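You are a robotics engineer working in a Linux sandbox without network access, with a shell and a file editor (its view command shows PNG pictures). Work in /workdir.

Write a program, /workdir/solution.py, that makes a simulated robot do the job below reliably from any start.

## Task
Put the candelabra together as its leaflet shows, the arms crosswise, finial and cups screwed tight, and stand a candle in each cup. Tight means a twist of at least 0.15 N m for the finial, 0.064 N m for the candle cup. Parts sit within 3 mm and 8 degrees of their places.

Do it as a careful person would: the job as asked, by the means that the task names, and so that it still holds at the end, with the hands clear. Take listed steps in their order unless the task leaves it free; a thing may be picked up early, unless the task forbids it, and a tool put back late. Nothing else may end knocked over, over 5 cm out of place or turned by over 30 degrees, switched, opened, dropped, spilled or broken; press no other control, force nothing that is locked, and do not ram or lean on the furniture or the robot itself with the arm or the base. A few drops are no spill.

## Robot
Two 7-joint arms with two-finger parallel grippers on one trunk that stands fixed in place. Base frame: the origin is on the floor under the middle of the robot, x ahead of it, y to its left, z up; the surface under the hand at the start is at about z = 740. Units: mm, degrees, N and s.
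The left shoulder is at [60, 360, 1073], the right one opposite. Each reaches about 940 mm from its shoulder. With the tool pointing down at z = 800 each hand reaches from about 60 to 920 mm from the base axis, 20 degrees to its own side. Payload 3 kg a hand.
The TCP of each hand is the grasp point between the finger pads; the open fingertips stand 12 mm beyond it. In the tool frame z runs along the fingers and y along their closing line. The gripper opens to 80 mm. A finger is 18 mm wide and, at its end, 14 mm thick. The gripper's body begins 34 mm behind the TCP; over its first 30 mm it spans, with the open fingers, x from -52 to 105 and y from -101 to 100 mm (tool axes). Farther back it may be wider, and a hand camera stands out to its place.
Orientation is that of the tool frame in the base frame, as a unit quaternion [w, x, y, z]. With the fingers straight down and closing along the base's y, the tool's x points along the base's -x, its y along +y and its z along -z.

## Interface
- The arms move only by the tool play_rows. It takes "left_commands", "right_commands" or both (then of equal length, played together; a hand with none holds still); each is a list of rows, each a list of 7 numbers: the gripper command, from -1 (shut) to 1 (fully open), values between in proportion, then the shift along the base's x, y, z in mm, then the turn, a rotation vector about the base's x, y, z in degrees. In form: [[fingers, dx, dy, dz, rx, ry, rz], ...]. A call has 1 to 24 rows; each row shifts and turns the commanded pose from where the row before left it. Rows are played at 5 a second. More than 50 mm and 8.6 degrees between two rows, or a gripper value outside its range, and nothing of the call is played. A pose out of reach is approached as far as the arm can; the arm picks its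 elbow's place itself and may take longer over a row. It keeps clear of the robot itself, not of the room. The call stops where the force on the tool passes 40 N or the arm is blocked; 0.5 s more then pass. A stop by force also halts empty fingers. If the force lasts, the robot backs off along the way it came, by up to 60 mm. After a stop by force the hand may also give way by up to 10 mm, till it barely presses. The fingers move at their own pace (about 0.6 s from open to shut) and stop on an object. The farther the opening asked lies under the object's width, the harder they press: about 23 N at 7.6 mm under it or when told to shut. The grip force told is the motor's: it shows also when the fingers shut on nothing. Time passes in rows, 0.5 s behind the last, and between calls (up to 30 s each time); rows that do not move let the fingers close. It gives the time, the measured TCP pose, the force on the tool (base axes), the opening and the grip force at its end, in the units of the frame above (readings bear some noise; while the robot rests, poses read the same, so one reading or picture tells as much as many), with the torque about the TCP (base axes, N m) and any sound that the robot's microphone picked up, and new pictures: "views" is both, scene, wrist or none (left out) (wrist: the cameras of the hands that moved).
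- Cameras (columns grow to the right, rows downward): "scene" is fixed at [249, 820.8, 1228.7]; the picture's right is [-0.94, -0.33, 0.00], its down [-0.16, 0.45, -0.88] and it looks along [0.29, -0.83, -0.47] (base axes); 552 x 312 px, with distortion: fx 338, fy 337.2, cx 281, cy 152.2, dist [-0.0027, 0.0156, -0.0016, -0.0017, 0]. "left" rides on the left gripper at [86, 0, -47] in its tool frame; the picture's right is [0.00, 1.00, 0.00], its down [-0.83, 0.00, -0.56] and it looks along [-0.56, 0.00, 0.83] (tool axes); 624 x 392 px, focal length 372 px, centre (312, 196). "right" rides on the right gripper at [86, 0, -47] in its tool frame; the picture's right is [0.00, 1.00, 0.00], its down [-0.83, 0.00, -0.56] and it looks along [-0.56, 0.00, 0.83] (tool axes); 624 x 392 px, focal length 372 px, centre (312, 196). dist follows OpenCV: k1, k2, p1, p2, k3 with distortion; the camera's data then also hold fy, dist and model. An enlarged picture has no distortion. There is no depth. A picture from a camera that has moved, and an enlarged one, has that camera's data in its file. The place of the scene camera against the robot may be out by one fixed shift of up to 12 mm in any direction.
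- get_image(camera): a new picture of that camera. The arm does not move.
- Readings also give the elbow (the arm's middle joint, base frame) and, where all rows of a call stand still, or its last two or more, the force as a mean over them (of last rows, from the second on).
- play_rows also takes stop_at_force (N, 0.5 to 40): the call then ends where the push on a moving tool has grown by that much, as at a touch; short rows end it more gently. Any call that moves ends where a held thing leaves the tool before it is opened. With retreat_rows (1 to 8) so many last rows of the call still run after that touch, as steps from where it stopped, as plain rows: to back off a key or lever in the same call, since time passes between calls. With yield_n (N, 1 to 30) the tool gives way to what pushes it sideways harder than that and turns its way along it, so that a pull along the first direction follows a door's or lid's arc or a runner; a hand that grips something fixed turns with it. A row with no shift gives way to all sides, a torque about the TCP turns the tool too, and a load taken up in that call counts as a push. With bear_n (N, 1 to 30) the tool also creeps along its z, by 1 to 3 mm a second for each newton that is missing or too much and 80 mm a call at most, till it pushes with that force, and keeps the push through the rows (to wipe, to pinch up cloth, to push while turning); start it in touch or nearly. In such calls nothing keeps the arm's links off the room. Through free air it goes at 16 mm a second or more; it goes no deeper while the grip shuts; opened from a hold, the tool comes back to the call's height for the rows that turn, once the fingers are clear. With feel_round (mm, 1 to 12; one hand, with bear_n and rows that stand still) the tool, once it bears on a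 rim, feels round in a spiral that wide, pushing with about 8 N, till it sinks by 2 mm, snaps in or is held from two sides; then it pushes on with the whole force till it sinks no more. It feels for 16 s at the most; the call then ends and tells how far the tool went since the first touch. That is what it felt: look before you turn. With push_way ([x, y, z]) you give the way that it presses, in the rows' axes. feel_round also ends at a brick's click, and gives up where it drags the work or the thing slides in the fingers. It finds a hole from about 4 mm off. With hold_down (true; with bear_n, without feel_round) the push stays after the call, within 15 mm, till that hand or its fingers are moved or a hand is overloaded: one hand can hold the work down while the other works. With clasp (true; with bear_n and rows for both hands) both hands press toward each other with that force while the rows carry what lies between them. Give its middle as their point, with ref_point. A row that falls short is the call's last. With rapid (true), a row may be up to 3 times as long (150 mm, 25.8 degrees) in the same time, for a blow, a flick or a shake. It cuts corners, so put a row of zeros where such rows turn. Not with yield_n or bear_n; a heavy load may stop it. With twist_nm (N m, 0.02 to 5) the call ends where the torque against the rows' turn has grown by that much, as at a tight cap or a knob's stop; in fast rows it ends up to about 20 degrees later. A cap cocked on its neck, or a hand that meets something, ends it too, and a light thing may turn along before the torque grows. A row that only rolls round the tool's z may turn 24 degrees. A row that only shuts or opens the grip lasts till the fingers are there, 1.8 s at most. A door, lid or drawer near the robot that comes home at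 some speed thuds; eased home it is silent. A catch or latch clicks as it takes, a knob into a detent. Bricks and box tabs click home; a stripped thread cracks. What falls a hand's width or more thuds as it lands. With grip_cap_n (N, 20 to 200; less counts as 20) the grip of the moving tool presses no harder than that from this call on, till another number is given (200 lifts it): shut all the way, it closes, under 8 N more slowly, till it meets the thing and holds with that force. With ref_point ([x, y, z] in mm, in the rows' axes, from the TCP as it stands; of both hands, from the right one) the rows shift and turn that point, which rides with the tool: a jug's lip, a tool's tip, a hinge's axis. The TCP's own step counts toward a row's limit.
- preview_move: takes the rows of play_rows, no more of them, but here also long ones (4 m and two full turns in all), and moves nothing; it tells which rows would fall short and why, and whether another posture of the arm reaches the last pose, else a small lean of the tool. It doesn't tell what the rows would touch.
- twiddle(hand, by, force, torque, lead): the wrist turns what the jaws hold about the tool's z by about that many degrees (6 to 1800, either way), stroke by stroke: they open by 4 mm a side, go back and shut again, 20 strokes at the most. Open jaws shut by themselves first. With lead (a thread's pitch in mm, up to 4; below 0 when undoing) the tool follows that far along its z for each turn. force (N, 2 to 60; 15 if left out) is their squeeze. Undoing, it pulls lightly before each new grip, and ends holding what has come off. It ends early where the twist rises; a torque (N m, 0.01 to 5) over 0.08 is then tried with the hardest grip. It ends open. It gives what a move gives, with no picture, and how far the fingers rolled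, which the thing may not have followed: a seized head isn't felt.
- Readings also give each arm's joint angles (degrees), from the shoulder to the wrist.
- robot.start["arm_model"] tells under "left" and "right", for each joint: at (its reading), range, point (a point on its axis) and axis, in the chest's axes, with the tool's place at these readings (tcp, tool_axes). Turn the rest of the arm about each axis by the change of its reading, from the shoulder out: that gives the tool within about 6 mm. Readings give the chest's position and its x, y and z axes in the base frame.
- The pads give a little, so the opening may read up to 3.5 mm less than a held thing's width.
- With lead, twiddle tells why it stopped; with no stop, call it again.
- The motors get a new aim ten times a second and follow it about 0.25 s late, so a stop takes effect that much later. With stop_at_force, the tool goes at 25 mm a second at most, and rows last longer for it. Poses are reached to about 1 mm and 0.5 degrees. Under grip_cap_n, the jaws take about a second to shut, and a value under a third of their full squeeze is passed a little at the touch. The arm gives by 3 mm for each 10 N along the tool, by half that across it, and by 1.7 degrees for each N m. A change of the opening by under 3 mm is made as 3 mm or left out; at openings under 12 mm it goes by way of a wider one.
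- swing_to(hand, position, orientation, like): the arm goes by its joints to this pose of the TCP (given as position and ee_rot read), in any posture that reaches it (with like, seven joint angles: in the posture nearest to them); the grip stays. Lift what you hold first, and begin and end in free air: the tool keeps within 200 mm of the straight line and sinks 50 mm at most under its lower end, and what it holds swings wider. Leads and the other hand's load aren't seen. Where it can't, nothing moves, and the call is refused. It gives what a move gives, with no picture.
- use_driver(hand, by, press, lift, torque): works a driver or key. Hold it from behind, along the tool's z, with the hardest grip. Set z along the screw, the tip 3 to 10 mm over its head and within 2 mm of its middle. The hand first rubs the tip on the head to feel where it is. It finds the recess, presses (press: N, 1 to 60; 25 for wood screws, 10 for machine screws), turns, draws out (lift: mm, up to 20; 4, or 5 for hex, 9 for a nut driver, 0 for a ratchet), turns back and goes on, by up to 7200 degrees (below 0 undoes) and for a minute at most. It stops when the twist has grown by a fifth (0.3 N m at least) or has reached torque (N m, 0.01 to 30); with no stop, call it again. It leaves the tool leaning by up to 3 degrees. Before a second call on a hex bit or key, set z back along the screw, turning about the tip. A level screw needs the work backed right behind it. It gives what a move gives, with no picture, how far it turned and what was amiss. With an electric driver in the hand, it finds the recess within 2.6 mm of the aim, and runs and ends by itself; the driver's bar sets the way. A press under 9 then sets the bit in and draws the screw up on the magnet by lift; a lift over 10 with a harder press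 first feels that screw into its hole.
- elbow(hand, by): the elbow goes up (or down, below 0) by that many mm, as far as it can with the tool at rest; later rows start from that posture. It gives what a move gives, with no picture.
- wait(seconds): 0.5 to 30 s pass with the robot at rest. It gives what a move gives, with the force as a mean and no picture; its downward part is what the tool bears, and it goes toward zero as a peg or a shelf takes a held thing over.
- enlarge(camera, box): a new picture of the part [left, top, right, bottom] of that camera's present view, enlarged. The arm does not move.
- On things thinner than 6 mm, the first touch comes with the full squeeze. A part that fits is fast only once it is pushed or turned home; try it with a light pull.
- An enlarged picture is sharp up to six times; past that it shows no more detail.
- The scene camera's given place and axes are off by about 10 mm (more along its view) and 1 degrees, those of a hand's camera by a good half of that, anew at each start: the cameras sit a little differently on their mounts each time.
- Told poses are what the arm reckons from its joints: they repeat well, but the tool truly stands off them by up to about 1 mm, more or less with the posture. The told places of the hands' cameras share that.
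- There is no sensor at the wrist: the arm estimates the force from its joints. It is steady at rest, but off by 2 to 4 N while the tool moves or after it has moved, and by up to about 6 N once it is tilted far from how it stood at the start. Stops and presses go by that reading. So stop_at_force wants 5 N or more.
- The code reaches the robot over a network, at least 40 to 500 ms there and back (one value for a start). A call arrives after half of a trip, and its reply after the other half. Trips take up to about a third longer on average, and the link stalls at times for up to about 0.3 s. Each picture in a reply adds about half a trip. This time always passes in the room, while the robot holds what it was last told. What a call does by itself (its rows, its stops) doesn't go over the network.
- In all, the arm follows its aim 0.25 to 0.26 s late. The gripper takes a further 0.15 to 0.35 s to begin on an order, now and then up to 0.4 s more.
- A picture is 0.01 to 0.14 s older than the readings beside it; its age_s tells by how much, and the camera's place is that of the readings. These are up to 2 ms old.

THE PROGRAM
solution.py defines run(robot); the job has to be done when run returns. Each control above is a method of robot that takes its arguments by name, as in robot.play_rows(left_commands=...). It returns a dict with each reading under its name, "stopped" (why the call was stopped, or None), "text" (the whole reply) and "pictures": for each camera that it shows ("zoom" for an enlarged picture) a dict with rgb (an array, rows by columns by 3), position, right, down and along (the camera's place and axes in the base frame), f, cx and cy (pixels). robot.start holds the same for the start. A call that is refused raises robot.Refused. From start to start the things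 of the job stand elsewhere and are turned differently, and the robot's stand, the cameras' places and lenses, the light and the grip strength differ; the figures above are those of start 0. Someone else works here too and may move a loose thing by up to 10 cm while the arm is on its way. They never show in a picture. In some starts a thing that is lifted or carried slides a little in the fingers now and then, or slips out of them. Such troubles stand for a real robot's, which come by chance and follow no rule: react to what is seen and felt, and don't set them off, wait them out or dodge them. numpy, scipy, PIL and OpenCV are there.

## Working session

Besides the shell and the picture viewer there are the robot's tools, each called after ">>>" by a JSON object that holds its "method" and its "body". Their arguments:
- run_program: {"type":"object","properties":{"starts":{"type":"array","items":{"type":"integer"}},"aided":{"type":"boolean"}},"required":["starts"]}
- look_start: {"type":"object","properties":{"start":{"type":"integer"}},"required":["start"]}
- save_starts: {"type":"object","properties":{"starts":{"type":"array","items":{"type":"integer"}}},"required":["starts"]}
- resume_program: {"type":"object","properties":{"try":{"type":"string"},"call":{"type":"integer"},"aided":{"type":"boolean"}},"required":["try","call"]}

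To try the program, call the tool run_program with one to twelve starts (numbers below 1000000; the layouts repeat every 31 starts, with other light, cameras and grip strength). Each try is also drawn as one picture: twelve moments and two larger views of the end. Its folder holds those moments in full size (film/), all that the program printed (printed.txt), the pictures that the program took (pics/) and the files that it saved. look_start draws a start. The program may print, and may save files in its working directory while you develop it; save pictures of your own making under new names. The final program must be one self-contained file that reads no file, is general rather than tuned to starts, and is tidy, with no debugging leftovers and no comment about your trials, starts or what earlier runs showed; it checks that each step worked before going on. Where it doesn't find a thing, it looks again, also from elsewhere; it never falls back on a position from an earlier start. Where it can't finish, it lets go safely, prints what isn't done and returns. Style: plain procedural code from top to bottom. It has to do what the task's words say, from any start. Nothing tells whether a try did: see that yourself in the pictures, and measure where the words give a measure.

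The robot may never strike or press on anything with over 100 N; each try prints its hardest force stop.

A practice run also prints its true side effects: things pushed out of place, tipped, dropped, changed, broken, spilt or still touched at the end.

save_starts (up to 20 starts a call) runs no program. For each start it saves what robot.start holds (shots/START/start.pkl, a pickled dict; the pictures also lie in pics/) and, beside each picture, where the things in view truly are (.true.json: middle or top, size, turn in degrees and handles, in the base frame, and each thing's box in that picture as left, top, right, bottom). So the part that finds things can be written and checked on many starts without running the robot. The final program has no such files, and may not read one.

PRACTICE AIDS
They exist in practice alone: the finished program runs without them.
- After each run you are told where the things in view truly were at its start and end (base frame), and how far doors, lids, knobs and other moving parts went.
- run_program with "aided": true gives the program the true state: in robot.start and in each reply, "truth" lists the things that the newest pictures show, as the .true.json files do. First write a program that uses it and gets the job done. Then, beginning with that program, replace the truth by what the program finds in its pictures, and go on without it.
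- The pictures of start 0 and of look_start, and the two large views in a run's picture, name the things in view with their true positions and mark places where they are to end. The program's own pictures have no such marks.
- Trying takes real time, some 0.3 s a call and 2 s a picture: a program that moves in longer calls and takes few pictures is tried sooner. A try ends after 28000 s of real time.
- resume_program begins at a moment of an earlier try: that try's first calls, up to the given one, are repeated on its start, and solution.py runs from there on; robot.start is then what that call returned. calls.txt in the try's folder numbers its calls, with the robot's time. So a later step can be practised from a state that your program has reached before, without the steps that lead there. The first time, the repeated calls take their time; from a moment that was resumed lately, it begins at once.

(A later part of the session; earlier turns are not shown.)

View /workdir/v_last.png

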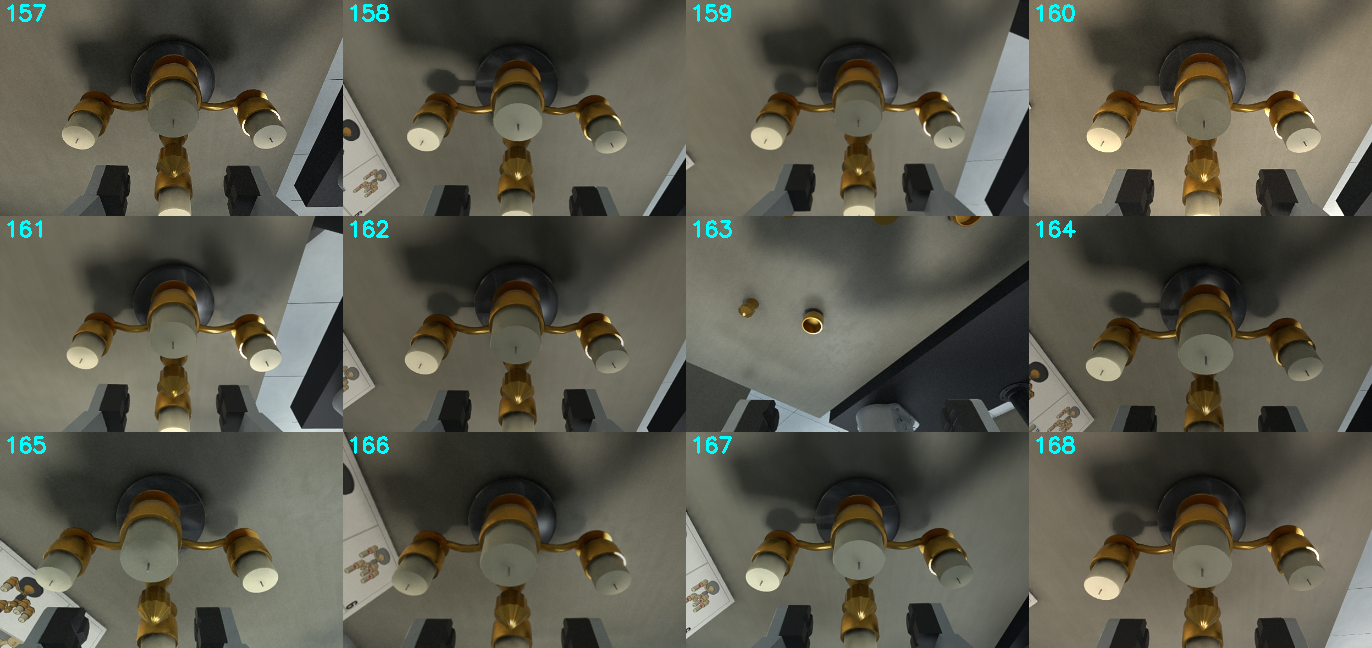

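```bash
cd /workdir && python3 - <<'E'
import cv2,numpy as np
d='runs/049_start162/pics/'
ims=[]
for n in ['461_left','473_left','503_right','521_left','532_left','594_left']:
    im=cv2.imread(d+n+'.png');cv2.putText(im,n,(4,20),0,.7,(255,255,0),2);ims.append(im)
cv2.imwrite('v162.png',np.vstack([np.hstack(ims[i:i+2]) for i in range(0,6,2)]))
E
cat src/a_head.py src/f_plan.py
```

```text
"""Assembles the candelabra: bell cover, long arm, bead, short arm, collar, finial, cups, candles.

The hand cameras survey the table, and the parts' shapes are fitted to the edges in their pictures.
The foot is stood where both hands reach it. Each part is then taken after a close look, lowered onto
its place by touch, screwed tight if it has a thread, and checked. After a setback (a part that has
slipped, was moved or does not go on) the robot looks again and plans anew.

Units are mm and degrees. A pose is a 4 x 4 matrix. A thing's own frame has its origin in the
middle of its underside and z along its axis; an arm runs along its own x.
"""
import cv2
import numpy as np
from scipy import ndimage
from scipy.optimize import least_squares
from scipy.spatial.transform import Rotation

TABLE = 740.0
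UP = np.array([0.0, 0.0, 1.0])
HANDS = ("left", "right")

state = {}


# ---------------------------------------------------------------- poses

def turn(vector):
    """The rotation matrix of a rotation vector in degrees."""
    return cv2.Rodrigues(np.radians(np.asarray(vector, float)))[0]


def turn_vector(rotation):
    return np.degrees(Rotation.from_matrix(rotation).as_rotvec())


def make_pose(position, rotation=np.eye(3)):
    pose = np.eye(4)
    pose[:3, :3] = rotation
    pose[:3, 3] = position
    return pose


def inverse(pose):
    return make_pose(-pose[:3, :3].T @ pose[:3, 3], pose[:3, :3].T)


def apply(pose, points):
    return np.asarray(points, float) @ pose[:3, :3].T + pose[:3, 3]


def shifted(pose, step):
    return make_pose(pose[:3, 3] + step, pose[:3, :3])


def wrap(angle, period=360.0):
    return (angle + period / 2) % period - period / 2


def heading(vector):
    return np.degrees(np.arctan2(vector[1], vector[0]))


def way(angle):
    return np.array([np.cos(np.radians(angle)), np.sin(np.radians(angle)), 0.0])


def angle_between(a, b):
    return np.degrees(np.arccos(np.clip(np.dot(a, b), -1, 1)))


def tool_axes(yaw, pitch=0.0, roll=0.0):
    """Fingers down, the camera looking toward yaw; pitch lifts the fingers that way."""
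    return turn([0, 0, yaw]) @ turn([0, -pitch, 0]) @ turn([roll, 0, 0]) @ np.diag([-1.0, 1.0, -1.0])


def tool_yaw(pose):
    return heading(pose[:3, 1]) - 90.0



# ---------------------------------------------------------------- keeping clear
# The hand is a set of spheres (x, y, z, radius). What it could hit is a set of upright prisms
# (x, y, angle, half length, half width, rounding, top).

def spheres(radius, xs, ys, zs):
    points = block(xs, ys, zs)
    return np.column_stack([points, np.full(len(points), radius)])


BODY = np.vstack([spheres(10, (-14, 0, 14), np.linspace(-91, 91, 15), (-44,)),
                  spheres(27, (0,), np.linspace(-74, 74, 7), (-70,)),
                  spheres(10, (-14, 14), (-92, 92), (-62, -80)),
                  spheres(12, (0,), (-90, -65, 65, 90), (-104,)),
                  spheres(6, (-46, -34), (-13, 0, 13), (-53, -81)),
                  spheres(5, (94,), (-10, 0, 10), (-56,)), spheres(18, (91,), (0,), (-69,)),
                  spheres(5, (104,), (-10, 10), (-71,)), spheres(10, (65,), (0,), (-82,)),
                  spheres(24, (-47,), (-47, 47), (-122,)), spheres(48, (0,), (0,), (-140, -175, -210, -250))])


def wrist_spheres(hand, poses):
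    """Wrist and forearm with the bulge on their inner side, also as a wandering elbow would swing them."""
    arm, along = posture(hand, poses), poses[:, :3, 2]
    swing = np.radians(22 + 90 * np.minimum(arm["sideways"], 0.45) * (arm["down"] < 0.6))[:, None]
    centres = []
    for angle in (-swing, 0, swing):
        offset = arm["offset"] * np.cos(angle) + np.cross(along, arm["offset"]) * np.sin(angle)
        wrist = poses[:, :3, 3] - 207 * along - 88 * offset
        bulge = wrist - 75 * SIDE[hand] * np.cross(offset, along)
        centres += [wrist, (wrist + bulge) / 2, bulge, bulge - 90 * arm["lead"], wrist - 130 * arm["lead"] - 30 * UP]
    return np.stack(centres, 1), [56, 56, 56, 48, 60] * 3


def arm_spheres(hand, poses, opening, load=None):
    """The spheres of fingers, hand, wrist and a held thing (its kind and its pose in the tool) for each pose."""
    local = [spheres(4, (-5, 5), (side * (opening / 2 + 4), side * (opening / 2 + thick - 4)), (z,))
             for side in (-1, 1) for z, thick in ((8, 14), (-2, 15), (-12, 19), (-22, 25), (-30, 26))] + [BODY]
    if load is not None:
        corners = CORNERS["foot" if load[0] == "post" else load[0]][::5]
        points = apply(load[1], np.vstack([corners, corners * [0.55, 0.55, 1]]))
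        local.append(np.column_stack([points, np.ones(len(points))]))
    local = np.vstack(local)
    centres = np.einsum("nij,sj->nsi", poses[:, :3, :3], local[:, :3]) + poses[:, None, :3, 3]
    wrist, radii = wrist_spheres(hand, poses)
    return np.concatenate([centres, wrist], 1), np.concatenate([local[:, 3], radii])


def prisms_of(kind, pose):
    if kind == "leaflet":
        pieces = [block((0.46 * low, 195), (-212, 212), (low + 14,)) for low in range(0, 266, 14)]
    else:
        pieces = SHAPE[kind]
    rows = []
    for piece in pieces:
        points = apply(pose, piece).astype(np.float32)
        centre, radius = cv2.minEnclosingCircle(points[:, :2].copy())
        box_centre, (length, width), angle = cv2.minAreaRect(points[:, :2].copy())
        if np.pi * radius ** 2 < length * width:
            rows.append((*centre, 0, 0, 0, radius, points[:, 2].max()))
        else:
            rows.append((*box_centre, angle, length / 2, width / 2, 0, points[:, 2].max()))
    return rows


def obstacles(without=(), planned=()):
    """The wall at the table's right, whatever stands beyond its left edge, and the things on it."""
    table = state["table"]
    rows = [(600, table["right"] - 496, 0, 900, 500, 0, 3000), (1150, table["left"] + 520, 0, 400, 500, 0, 1300),
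            (600, table["left"] + 520, 0, 900, 500, 0, TABLE + 20)]
    skipped = [id(thing) for thing in [*without, *state["held"].values()]]
    skipped += [id(thing) for thing in things_of("foot") if id(thing.get("on")) in skipped]
    for thing in [*state["things"], *planned]:
        if id(thing) not in skipped:
            rows += prisms_of(thing["kind"], thing["pose"])
            if thing.get("lost"):
                rows.append((*thing["pose"][:2, 3], 0, 0, 0, 170, TABLE + 185))
    return np.array(rows, float)


def side_gaps(points, prisms):
    """The level distance from each point to each prism."""
    dx, dy = points[..., 0, None] - prisms[:, 0], points[..., 1, None] - prisms[:, 1]
    cos, sin = np.cos(np.radians(prisms[:, 2])), np.sin(np.radians(prisms[:, 2]))
    along = np.maximum(np.abs(dx * cos + dy * sin) - prisms[:, 3], 0)
    across = np.maximum(np.abs(dy * cos - dx * sin) - prisms[:, 4], 0)
    return np.maximum(np.hypot(along, across) - prisms[:, 5], 0)


def near(prisms, pose):
    return prisms[side_gaps(pose[:3, 3], prisms) < (240 if pose[2, 2] < -0.99 else 480)]


def clearance(hand, poses, opening, prisms):
    """For each tool pose, how far hand and wrist stay from the prisms and the table, up to 12."""
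    result = []
    for pose, centres, radii in ((pose, *arm_spheres(hand, pose[None], opening)) for pose in poses):
        close = near(prisms, pose)
        gaps = np.hypot(side_gaps(centres[0], close), np.maximum(centres[0, :, 2, None] - close[:, 6], 0))
        floor = centres[0, :, 2] - TABLE + np.where(radii == 4, 10.5, 4.0)
        result.append(min(np.min(np.minimum(gaps.min(1, initial=99), floor) - radii), 12.0))
    return np.array(result)


def lowest_heights(hand, poses, opening, load, prisms, margin):
    """For each tool pose, the least height at which it keeps the margin from everything, and from a stray part."""
    centres, radii = arm_spheres(hand, poses, opening, load)
    heights = []
    for pose, points in zip(poses, centres):
        close = near(prisms, pose)
        room = (radii[:, None] + margin) ** 2 - side_gaps(points, close) ** 2
        lifts = np.where(room > 0, close[:, 6] + np.sqrt(np.abs(room)) - points[:, 2, None], -np.inf)
        over_strays = np.max(TABLE + HEIGHT["candle"] + margin + radii - points[:, 2])
        heights.append(pose[2, 3] + lifts.max(initial=over_strays))
    return np.array(heights)


def held_load(hand):
    thing = state["held"].get(hand)
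    return thing and (thing["kind"], thing["grip"])


def detours(hand, start, goal):
    """Lists of stops from start to goal: straight, or with the turning done at one spot.

    Turning a slanted tool sends the elbow wandering, so that comes last and at a price.
    """
    half_way = (start[:3, 3] + goal[:3, 3]) / 2
    spots = (half_way, start[:3, 3], goal[:3, 3], [560, 230 * SIDE[hand], half_way[2]], [600, 0, half_way[2]])

    def turning(first, last):
        return [[start, make_pose(spot, first), make_pose(spot, last), goal] for spot in spots]

    plain = [[start, goal]] + turning(start[:3, :3], goal[:3, :3])
    if max(start[2, 2], goal[2, 2]) < -0.99:
        return [(0, stops) for stops in plain]
    price = 2 * abs(tool_angles(hand, start)[0] - tool_angles(hand, goal)[0])
    upright = turning(tool_axes(tool_yaw(start)), tool_axes(tool_yaw(goal)))
    return sorted([(price, stops) for stops in plain] + [(40, stops) for stops in upright], key=lambda entry: entry[0])


def route(hand, start, goal, opening, load):
    """Tool poses from start to goal that rise over what is in the way, or None.

    They strain the arm little more, and come no nearer to a wall, than start or goal do.
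    """
    prisms, ends = obstacles(), np.array([start, goal])
    centres, radii = arm_spheres(hand, ends, opening, load)
    gaps = np.min(side_gaps(centres, prisms) - radii[:, None], (0, 1))
    prisms[:, 5] += np.minimum(gaps - 24, 0) * (prisms[:, 6] > 1250)
    easy = max(1.1, strain(hand, ends).max() + 0.05)
    best_cost, best = np.inf, None
    for price, stops in detours(hand, start, goal):
        poses = np.array([start] + [pose for a, b in zip(stops, stops[1:]) for pose in between(hand, a, b, 16, 4)])
        heights = np.maximum(lowest_heights(hand, poses, opening, load, prisms, 18), min(start[2, 3], goal[2, 3]))
        heights = ndimage.maximum_filter1d(heights, 3, mode="nearest")
        steps = np.arange(len(poses))
        tops = np.concatenate([heights, [start[2, 3], goal[2, 3]]])
        heights = np.max(tops - 12.0 * np.abs(steps[:, None] - np.concatenate([steps, steps[[0, -1]]])), 1)
        poses[:, 2, 3] = np.minimum(np.maximum.accumulate(heights), np.maximum.accumulate(heights[::-1])[::-1])
        rise, effort = heights.max() - max(start[2, 3], goal[2, 3]), strain(hand, poses).max()
        cost = price + rise + 2 * len(poses) + 1000 * max(effort - easy, 0)
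        if heights.max() < 1200 and effort < easy + 0.15 and cost < best_cost:
            best_cost, best = cost, poses
            if rise < 130 and effort < easy:
                break
    if best is None:
        return None
    path = list(best[2:-1:2]) + [best[-1]]
    if best[0][2, 3] > start[2, 3] + 1:
        path = between(hand, start, best[0]) + [best[0]] + path
    if best[-1][2, 3] > goal[2, 3] + 1:
        path = path + [best[-1]] + between(hand, best[-1], goal)
    return path + [goal] * (not np.allclose(path[-1], goal))


def accessible(hand, pose, opening):
    """Whether the empty hand can get from its rest to the start of this grasp, and so also away from it."""
    return route(hand, PARK[hand], backed(pose, HOVER), opening, None) is not None


def travel(hand, goal, opening=None):
    """Takes the tool to the goal, after the other hand has gone out of the way."""
    if goal is not PARK[hand] and not parked(OTHER[hand]):
        travel(OTHER[hand], PARK[OTHER[hand]], None if OTHER[hand] in state["held"] else 80)
    opening = state["opening"][hand] if opening is None else opening
    width, start = max(opening, reading(hand, "grip_width")), state["aim"][hand]
    for stops in ([start, goal], [start, PARK[hand], goal]):
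        paths = [route(hand, a, b, width, held_load(hand)) for a, b in zip(stops, stops[1:])]
        if all(paths):
            state["opening"][hand] = opening
            raise_elbow(hand)
            for path in paths:
                follow(hand, path)
            return
    raise Setback(f"the {hand} hand finds no free way")


def parked(hand):
    return np.allclose(state["aim"][hand], PARK[hand], atol=5)


def lifted_clear(hand, pose, opening, margin=15.0):
    """The tool pose, raised as far as it takes to stand free."""
    height = lowest_heights(hand, pose[None], opening, held_load(hand), obstacles(), margin)[0]
    return shifted(pose, UP * max(height - pose[2, 3], 0))


# ---------------------------------------------------------------- choosing grasps and places

# For each kind: the width that the fingers take, and the TCP's height on its axis when it is
# taken from above and when it is taken at a slant or lying.
GRASP = {"post": (10, 115, 115), "bell cover": (27, 39, 35), "long arm": (28, 14, 14), "bead": (38, 25, 20),
         "short arm": (28, 14, 14), "collar": (31, 13.5, 13.5), "finial": (26.6, 32, 28.5), "cup": (44, 35, 29),
         "candle": (36, 37, 31)}
SEAT = {"bell cover": 20, "long arm": 56, "bead": 70, "short arm": 106, "collar": 120, "finial": 132}
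CUP_FLOOR = 17.0
HOVER = 60.0
PITCHES = (0, 15, 30, 38, 45, -15, -30, -38, -45, -52, -60)


def things_of(kind):
    return [thing for thing in state["things"] if thing["kind"] == kind]


def loose_things():
    return [thing for thing in state["things"] if not thing["fixed"]]


def post_place(kind):
    """A part's pose on the post; the short arm lies across the long one."""
    return make_pose(UP * SEAT[kind], turn(UP * 90 * (kind == "short arm")))


def cup_place(arm, end):
    return make_pose([end * SPAN[arm], 0, DISH_TOP])


def finished(site):
    """The whole candelabra on a foot that stands at site, in the order of building."""
    parts = [("foot", site), ("post", site)]
    parts += [(kind, site @ post_place(kind)) for kind in SEAT]
    cups = [pose @ cup_place(kind, end) for kind, pose in parts if kind in SPAN for end in (1, -1)]
    parts += [("cup", pose) for pose in cups] + [("candle", shifted(pose, UP * CUP_FLOOR)) for pose in cups]
    return [{"kind": kind, "pose": pose} for kind, pose in parts]


def footprint(kind, pose):
    """Centres of discs that cover a thing from above, and their radius."""
    if kind in SPAN:
        return apply(pose, block(np.linspace(-1, 1, 5) * SPAN[kind], (0,), (0,))), 22.0
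    return middle(kind, pose)[None], RADIUS["foot" if kind == "post" else kind] + 8.0 * (tilt(pose) > 45)


def in_the_way(site):
    """The loose things that would be hard to take once the parts before them stand at site."""
    prisms, crowding = [], []
    for part in finished(site):
        prisms += prisms_of(part["kind"], part["pose"])
        for thing in things_of(part["kind"]):
            centres, radius = footprint(thing["kind"], thing["pose"])
            gaps = side_gaps(centres, np.array(prisms)) - radius
            tall = np.array(prisms)[:, 6] > TABLE + 45
            if part["kind"] in SEAT:
                tall[-len(SHAPE[part["kind"]]):] = False
            middle_gap = gaps[len(gaps) // 2, tall].min(initial=99)
            if not thing["fixed"] and (gaps[:, :1].min() < 12 or gaps[:, tall].min(initial=99) < 12 or middle_gap < 55):
                crowding += [] if among(thing, crowding) else [thing]
    return crowding


def screened(site, far):
    """How many of the far things, each given with its grasps, would be out of reach behind what is built at site."""
    parts, count = finished(site), 0
    for kind, grasps in far:
        before = parts[:max(i for i, part in enumerate(parts) if part["kind"] == kind)]
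        prisms = np.array([row for part in before for row in prisms_of(part["kind"], part["pose"])])
        count += not any(clearance(hand, [pose], opening, prisms)[0] > 11 for hand, pose, opening in grasps)
    return count


def choose_site():
    """Where the foot is to stand: in reach of both hands, with as little shifting of things as may be."""
    post = things_of("post")[0]["pose"]
    far = [(thing["kind"], good_grasps(thing, PITCHES, without=things_of("post"))) for thing in loose_things()
           if not good_grasps(thing, (0,), without=state["things"])]
    here = make_pose(post[:3, 3], turn(UP * wrap(heading(post[:3, 0]), 90)))
    leaflet = np.reshape([prisms_of("leaflet", thing["pose"]) for thing in things_of("leaflet")], (-1, 7))
    choices = []
    for site in [here] + [make_pose([x, y, TABLE]) for x in range(490, 641, 30) for y in range(-120, 121, 30)]:
        studs = np.array([part["pose"][:3, 3] for part in finished(site) if part["kind"] == "cup"])
        tools = np.array([make_pose(stud + UP * rise, tool_axes(0)) for stud in studs for rise in (35, 130)])
        handy = max(strain(hand, tools).max() for hand in HANDS) < 0.4 and abs(site[1, 3]) < 130
        if handy and side_gaps(studs, leaflet).min(initial=999) > 90 and on_table(site[:3, 3], 80):
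            distance = np.linalg.norm(site[:3, 3] - post[:3, 3])
            moves = 1.5 * (site is not here) + len(in_the_way(site)) + 4 * screened(site, far)
            choices.append((moves + distance / 400, site))
    return min(choices, key=lambda choice: choice[0], default=(0, here))[1]


def grasp_poses(thing, pitches, spacing):
    """Tool poses that take the thing by its sides, each with a measure of how awkward it is."""
    kind, pose = thing["kind"], thing["pose"]
    upright, lying = tilt(pose) < 20, 20 <= tilt(pose) < 160
    if kind in SPAN:
        yaws = [(heading(pose[:3, 0]) + flip + skew, abs(skew) / 3) for flip in (0, 180) for skew in (-14, 0, 14)]
    elif kind == "post":
        yaws = [(heading(pose[:3, 0]) + flip, 0) for flip in range(0, 360, 90)]
    elif lying:
        yaws = [(heading(pose[:3, 2]) + flip, 0) for flip in (0, 180)]
    else:
        yaws = [(yaw, 0) for yaw in range(0, 360, spacing)]
    result = []
    for pitch in pitches:
        height = GRASP[kind][1 if upright and pitch == 0 else 2] if upright or lying else HEIGHT[kind] / 2
        point = apply(pose, UP * height)
        point[2] = max(point[2], TABLE + 1.5 + 12 * np.cos(np.radians(pitch)) + 9 * np.sin(np.radians(abs(pitch))))
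        result += [(make_pose(point, tool_axes(yaw, pitch)), cost + abs(pitch) / 5) for yaw, cost in yaws]
        if upright and kind in ("cup", "candle") and abs(pitch) == 45:
            point, short = apply(pose, UP * GRASP[kind][1]), 9.5 * np.sign(pitch)
            result += [(make_pose(point - short * way(yaw), tool_axes(yaw, pitch)), 25) for yaw, _ in yaws]
    return result


def alike(pose, other, mm=4.0):
    return np.linalg.norm(pose[:3, 3] - other[:3, 3]) < mm and np.abs(pose[:3, :3] - other[:3, :3]).max() < 0.2


def has_failed(grasp):
    return any(alike(grasp, failed) for failed in state["failed"])


def good_grasps(thing, pitches, hands=HANDS, without=(), spacing=10):
    """The grasps that are in reach and clear, the best first, as (hand, tool pose, opening)."""
    prisms, ranked = obstacles(without), []
    if thing["kind"] == "bell cover" and tilt(thing["pose"]) > 20:
        tighter = np.subtract(prisms_of("bell cover", thing["pose"]), [0, 0, 0, 4, 4, 0, 0])
        prisms = np.vstack([obstacles([thing, *without]), tighter])
    poses, costs = map(np.array, zip(*grasp_poses(thing, pitches, spacing)))
    for hand in hands:
        present = tool_angles(hand, state["aim"][hand])[0]
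        efforts = np.maximum(strain(hand, poses), strain(hand, np.array([backed(pose, HOVER) for pose in poses])))
        for pose, cost, effort in zip(poses, costs, efforts):
            if effort > 1 or has_failed(pose):
                continue
            cost += 4 * effort + abs(tool_angles(hand, pose)[0] - present) / 120
            cost += np.linalg.norm(pose[:3, 3] - state["aim"][hand][:3, 3]) / 400 - SIDE[hand] * pose[1, 3] / 200
            for spare in (24, 12):
                opening = GRASP[thing["kind"]][0] + spare
                clear = clearance(hand, [pose, backed(pose, 25), backed(pose, HOVER)], opening, prisms).min()
                if clear > 3:
                    ranked.append((cost - clear, hand, pose, opening))
                if clear > 6:
                    break
    return [entry[1:] for entry in sorted(ranked, key=lambda entry: entry[0])]


def righting(thing, grasp):
    """The turn that stands a thing up in this grasp, or lays it down if it is on its head."""
    axis = thing["pose"][:3, 2]
    if tilt(thing["pose"]) > 160:
        return turn(90 * unit(np.cross(grasp[:3, 2], -UP)))
    lean = SAFE_LEAN.get(thing["kind"], 0) * (tilt(thing["pose"]) > 45)
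    return turn(unit(np.cross(axis, UP)) * (tilt(thing["pose"]) - lean))


def set_down_pose(hand, thing, grasp, opening, rotation, site):
    """The best pose for the thing on the table, turned by rotation and about the vertical, or None.

    The foot goes to the site; anything else goes where it is easy to take while the site is built on.
    """
    kind, grip = thing["kind"], inverse(grasp) @ thing["pose"]
    start = middle(kind, thing["pose"])
    if kind == "post":
        prisms, spots = obstacles([thing]), site[None, :3, 3]
        yaws = heading(site[:3, 0]) - heading(thing["pose"][:3, 0]) + np.arange(0, 360, 90)
    else:
        prisms, spots = obstacles([thing], finished(site)), block(range(380, 821, 20), range(-480, 481, 20), (0,))
        spots, yaws = spots[[on_table(spot, 70) for spot in spots]], range(0, 360, 30)
    tall = prisms[:, 6] > TABLE + 52
    over_table = clearance(hand, [grasp], opening, prisms[:0])[0]
    least = np.clip(over_table - 0.5, 2.5, 7) if np.allclose(rotation, np.eye(3), atol=0.02) else 7
    choices = []
    for yaw in yaws:
        axes = turn(UP * yaw) @ rotation @ thing["pose"][:3, :3]
        poses = np.repeat(grounded(kind, make_pose(-axes[:, 2] * HEIGHT[kind] / 2, axes))[None], len(spots), 0)
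        centres, radius = footprint(kind, poses[0])
        poses[:, :2, 3] += spots[:, :2]
        tools = poses @ inverse(grip)
        gaps = side_gaps(centres + spots[:, None], prisms).min(1) - radius
        room = np.minimum(np.min(gaps - 35 * tall, 1), 35)
        if tilt(poses[0]) > 45:
            height, next_axes = 17, tool_axes(heading(axes[:, 2]) + 180, 30)
        else:
            height, next_axes = GRASP[kind][1], tool_axes(tool_yaw(tools[0]))
        nexts = np.array([make_pose([*spot[:2], TABLE + height], next_axes) for spot in spots])
        raised = tools + make_pose(UP * 70) - np.eye(4)
        effort = np.max([strain(hand, group) for group in (tools, raised, nexts)], 0)
        distance = np.linalg.norm((spots - start)[:, :2], axis=1)
        cost = 4 * effort - room / 3 + distance / 60 + abs(wrap(yaw)) / 90 + 20 * (spots[:, 0] > 720)
        inside = np.min(centres[:, 0]) + spots[:, 0] > state["table"]["front"] + 40
        usable = (effort < 0.9) & ((kind == "post") | (room > 10) & inside)
        for other, pose in state["awkward"]:
            if other == kind != "post" and angle_between(pose[:3, 2], axes[:, 2]) < 20:
                usable &= np.linalg.norm((spots - middle(kind, pose))[:, :2], axis=1) > 35
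        choices += zip(cost[usable], poses[usable], tools[usable], nexts[usable])
    for _, pose, tool, following in sorted(choices, key=lambda choice: choice[0])[:600]:
        checked = np.array([tool, backed(tool, HOVER), following, backed(following, HOVER)])
        if strain(hand, checked).max() < 1 and clearance(hand, checked, opening, prisms).min() > least:
            if (route(hand, shifted(grasp, UP * 30), shifted(tool, UP * 62), opening, (kind, grip))
                    and accessible(hand, tool, opening) and accessible(hand, following, opening)):
                return pose
    return None


def plan_shift(thing, site, thorough):
    """How to bring a thing to a better place, upright if one move can do it: (hand, grasp, opening, pose)."""
    grasps = good_grasps(thing, range(-60, 46, 3), spacing=3)[:40] if thorough else good_grasps(thing, PITCHES)
    for stand_up in (True, False):
        for hand, grasp, opening in grasps:
            rotation = righting(thing, grasp) if stand_up else np.eye(3)
            helps = not stand_up or (rotation @ thing["pose"][:3, 2])[2] > -0.9
            if helps and (rotation @ grasp[:3, 2])[2] < -0.45 and accessible(hand, grasp, opening):
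                pose = set_down_pose(hand, thing, grasp, opening, rotation, site)
                if pose is not None:
                    return hand, grasp, opening, pose
    return None


def drag_grasps(thing):
    """Ways to hold an arm by a stud, or a toppled part however it lies, as (tool pose, width)."""
    kind, pose = thing["kind"], thing["pose"]
    if kind in SPAN:
        studs = apply(pose, block((-SPAN[kind], SPAN[kind]), (0,), (28.5,)))
        return [(make_pose(stud, tool_axes(yaw)), 6.0) for stud in studs for yaw in range(0, 360, 15)]
    point, grasps = middle(kind, pose), []
    point[2] = max(point[2], TABLE + 17)
    pitches = (0, 45, -30, -45, -60) if tilt(pose) > 20 else ()
    for axes in (tool_axes(yaw, pitch) for pitch in pitches for yaw in range(0, 360, 15)):
        across = (apply(pose, CORNERS[kind]) - point) @ axes[:, 1]
        grasps.append((make_pose(point + axes[:, 1] * (across.min() + across.max()) / 2, axes), np.ptp(across)))
    return grasps


def plan_drag(thing):
    """How to slide a thing to where it can be taken: (hand, grasp, width, step), or None."""
    kind, pose = thing["kind"], thing["pose"]
    prisms = obstacles([thing])
    low = obstacles([thing] + [part for part in state["things"] if part.get("on") and part["kind"] != "foot"])

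    def awkwardness(hand, grasp, width, steps):
        poses = np.array([backed(shifted(grasp, step), back) for step in steps for back in (0, HOVER)])
        effort = strain(hand, poses).max()
        clear = clearance(hand, poses, width + 12, prisms).min() if effort < 1 else 0
        skew = 0 if kind in SPAN else abs(wrap(tool_yaw(grasp) - heading(pose[:3, 2]), 90))
        return 4 * effort - clear + skew / 10 + (1 + grasp[2, 2]) * 10 if clear > 5 else np.inf

    grasps = [(hand, grasp, width) for grasp, width in drag_grasps(thing) for hand in HANDS
              if not has_failed(grasp) and awkwardness(hand, grasp, width, [0]) < np.inf]
    centres, radius = footprint(kind, pose)
    for step in (length * way(angle) for length in (35, 60, 100, 150) for angle in range(0, 360, 30) if grasps):
        swept = centres + step * np.linspace(0.5, 1, 4)[:, None, None]
        thing["pose"] = shifted(pose, step)
        helps = (side_gaps(swept, low).min() > radius and on_table(swept[-1].mean(0), 40)
                 and good_grasps(thing, (0,) if kind not in SPAN else (0, 30, -30)))
        thing["pose"] = pose
        costs = [awkwardness(*grasp, [0, step / 2, step]) for grasp in grasps] if helps else [np.inf]
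        if min(costs) < np.inf:
            return *grasps[np.argmin(costs)], step
    return None
```

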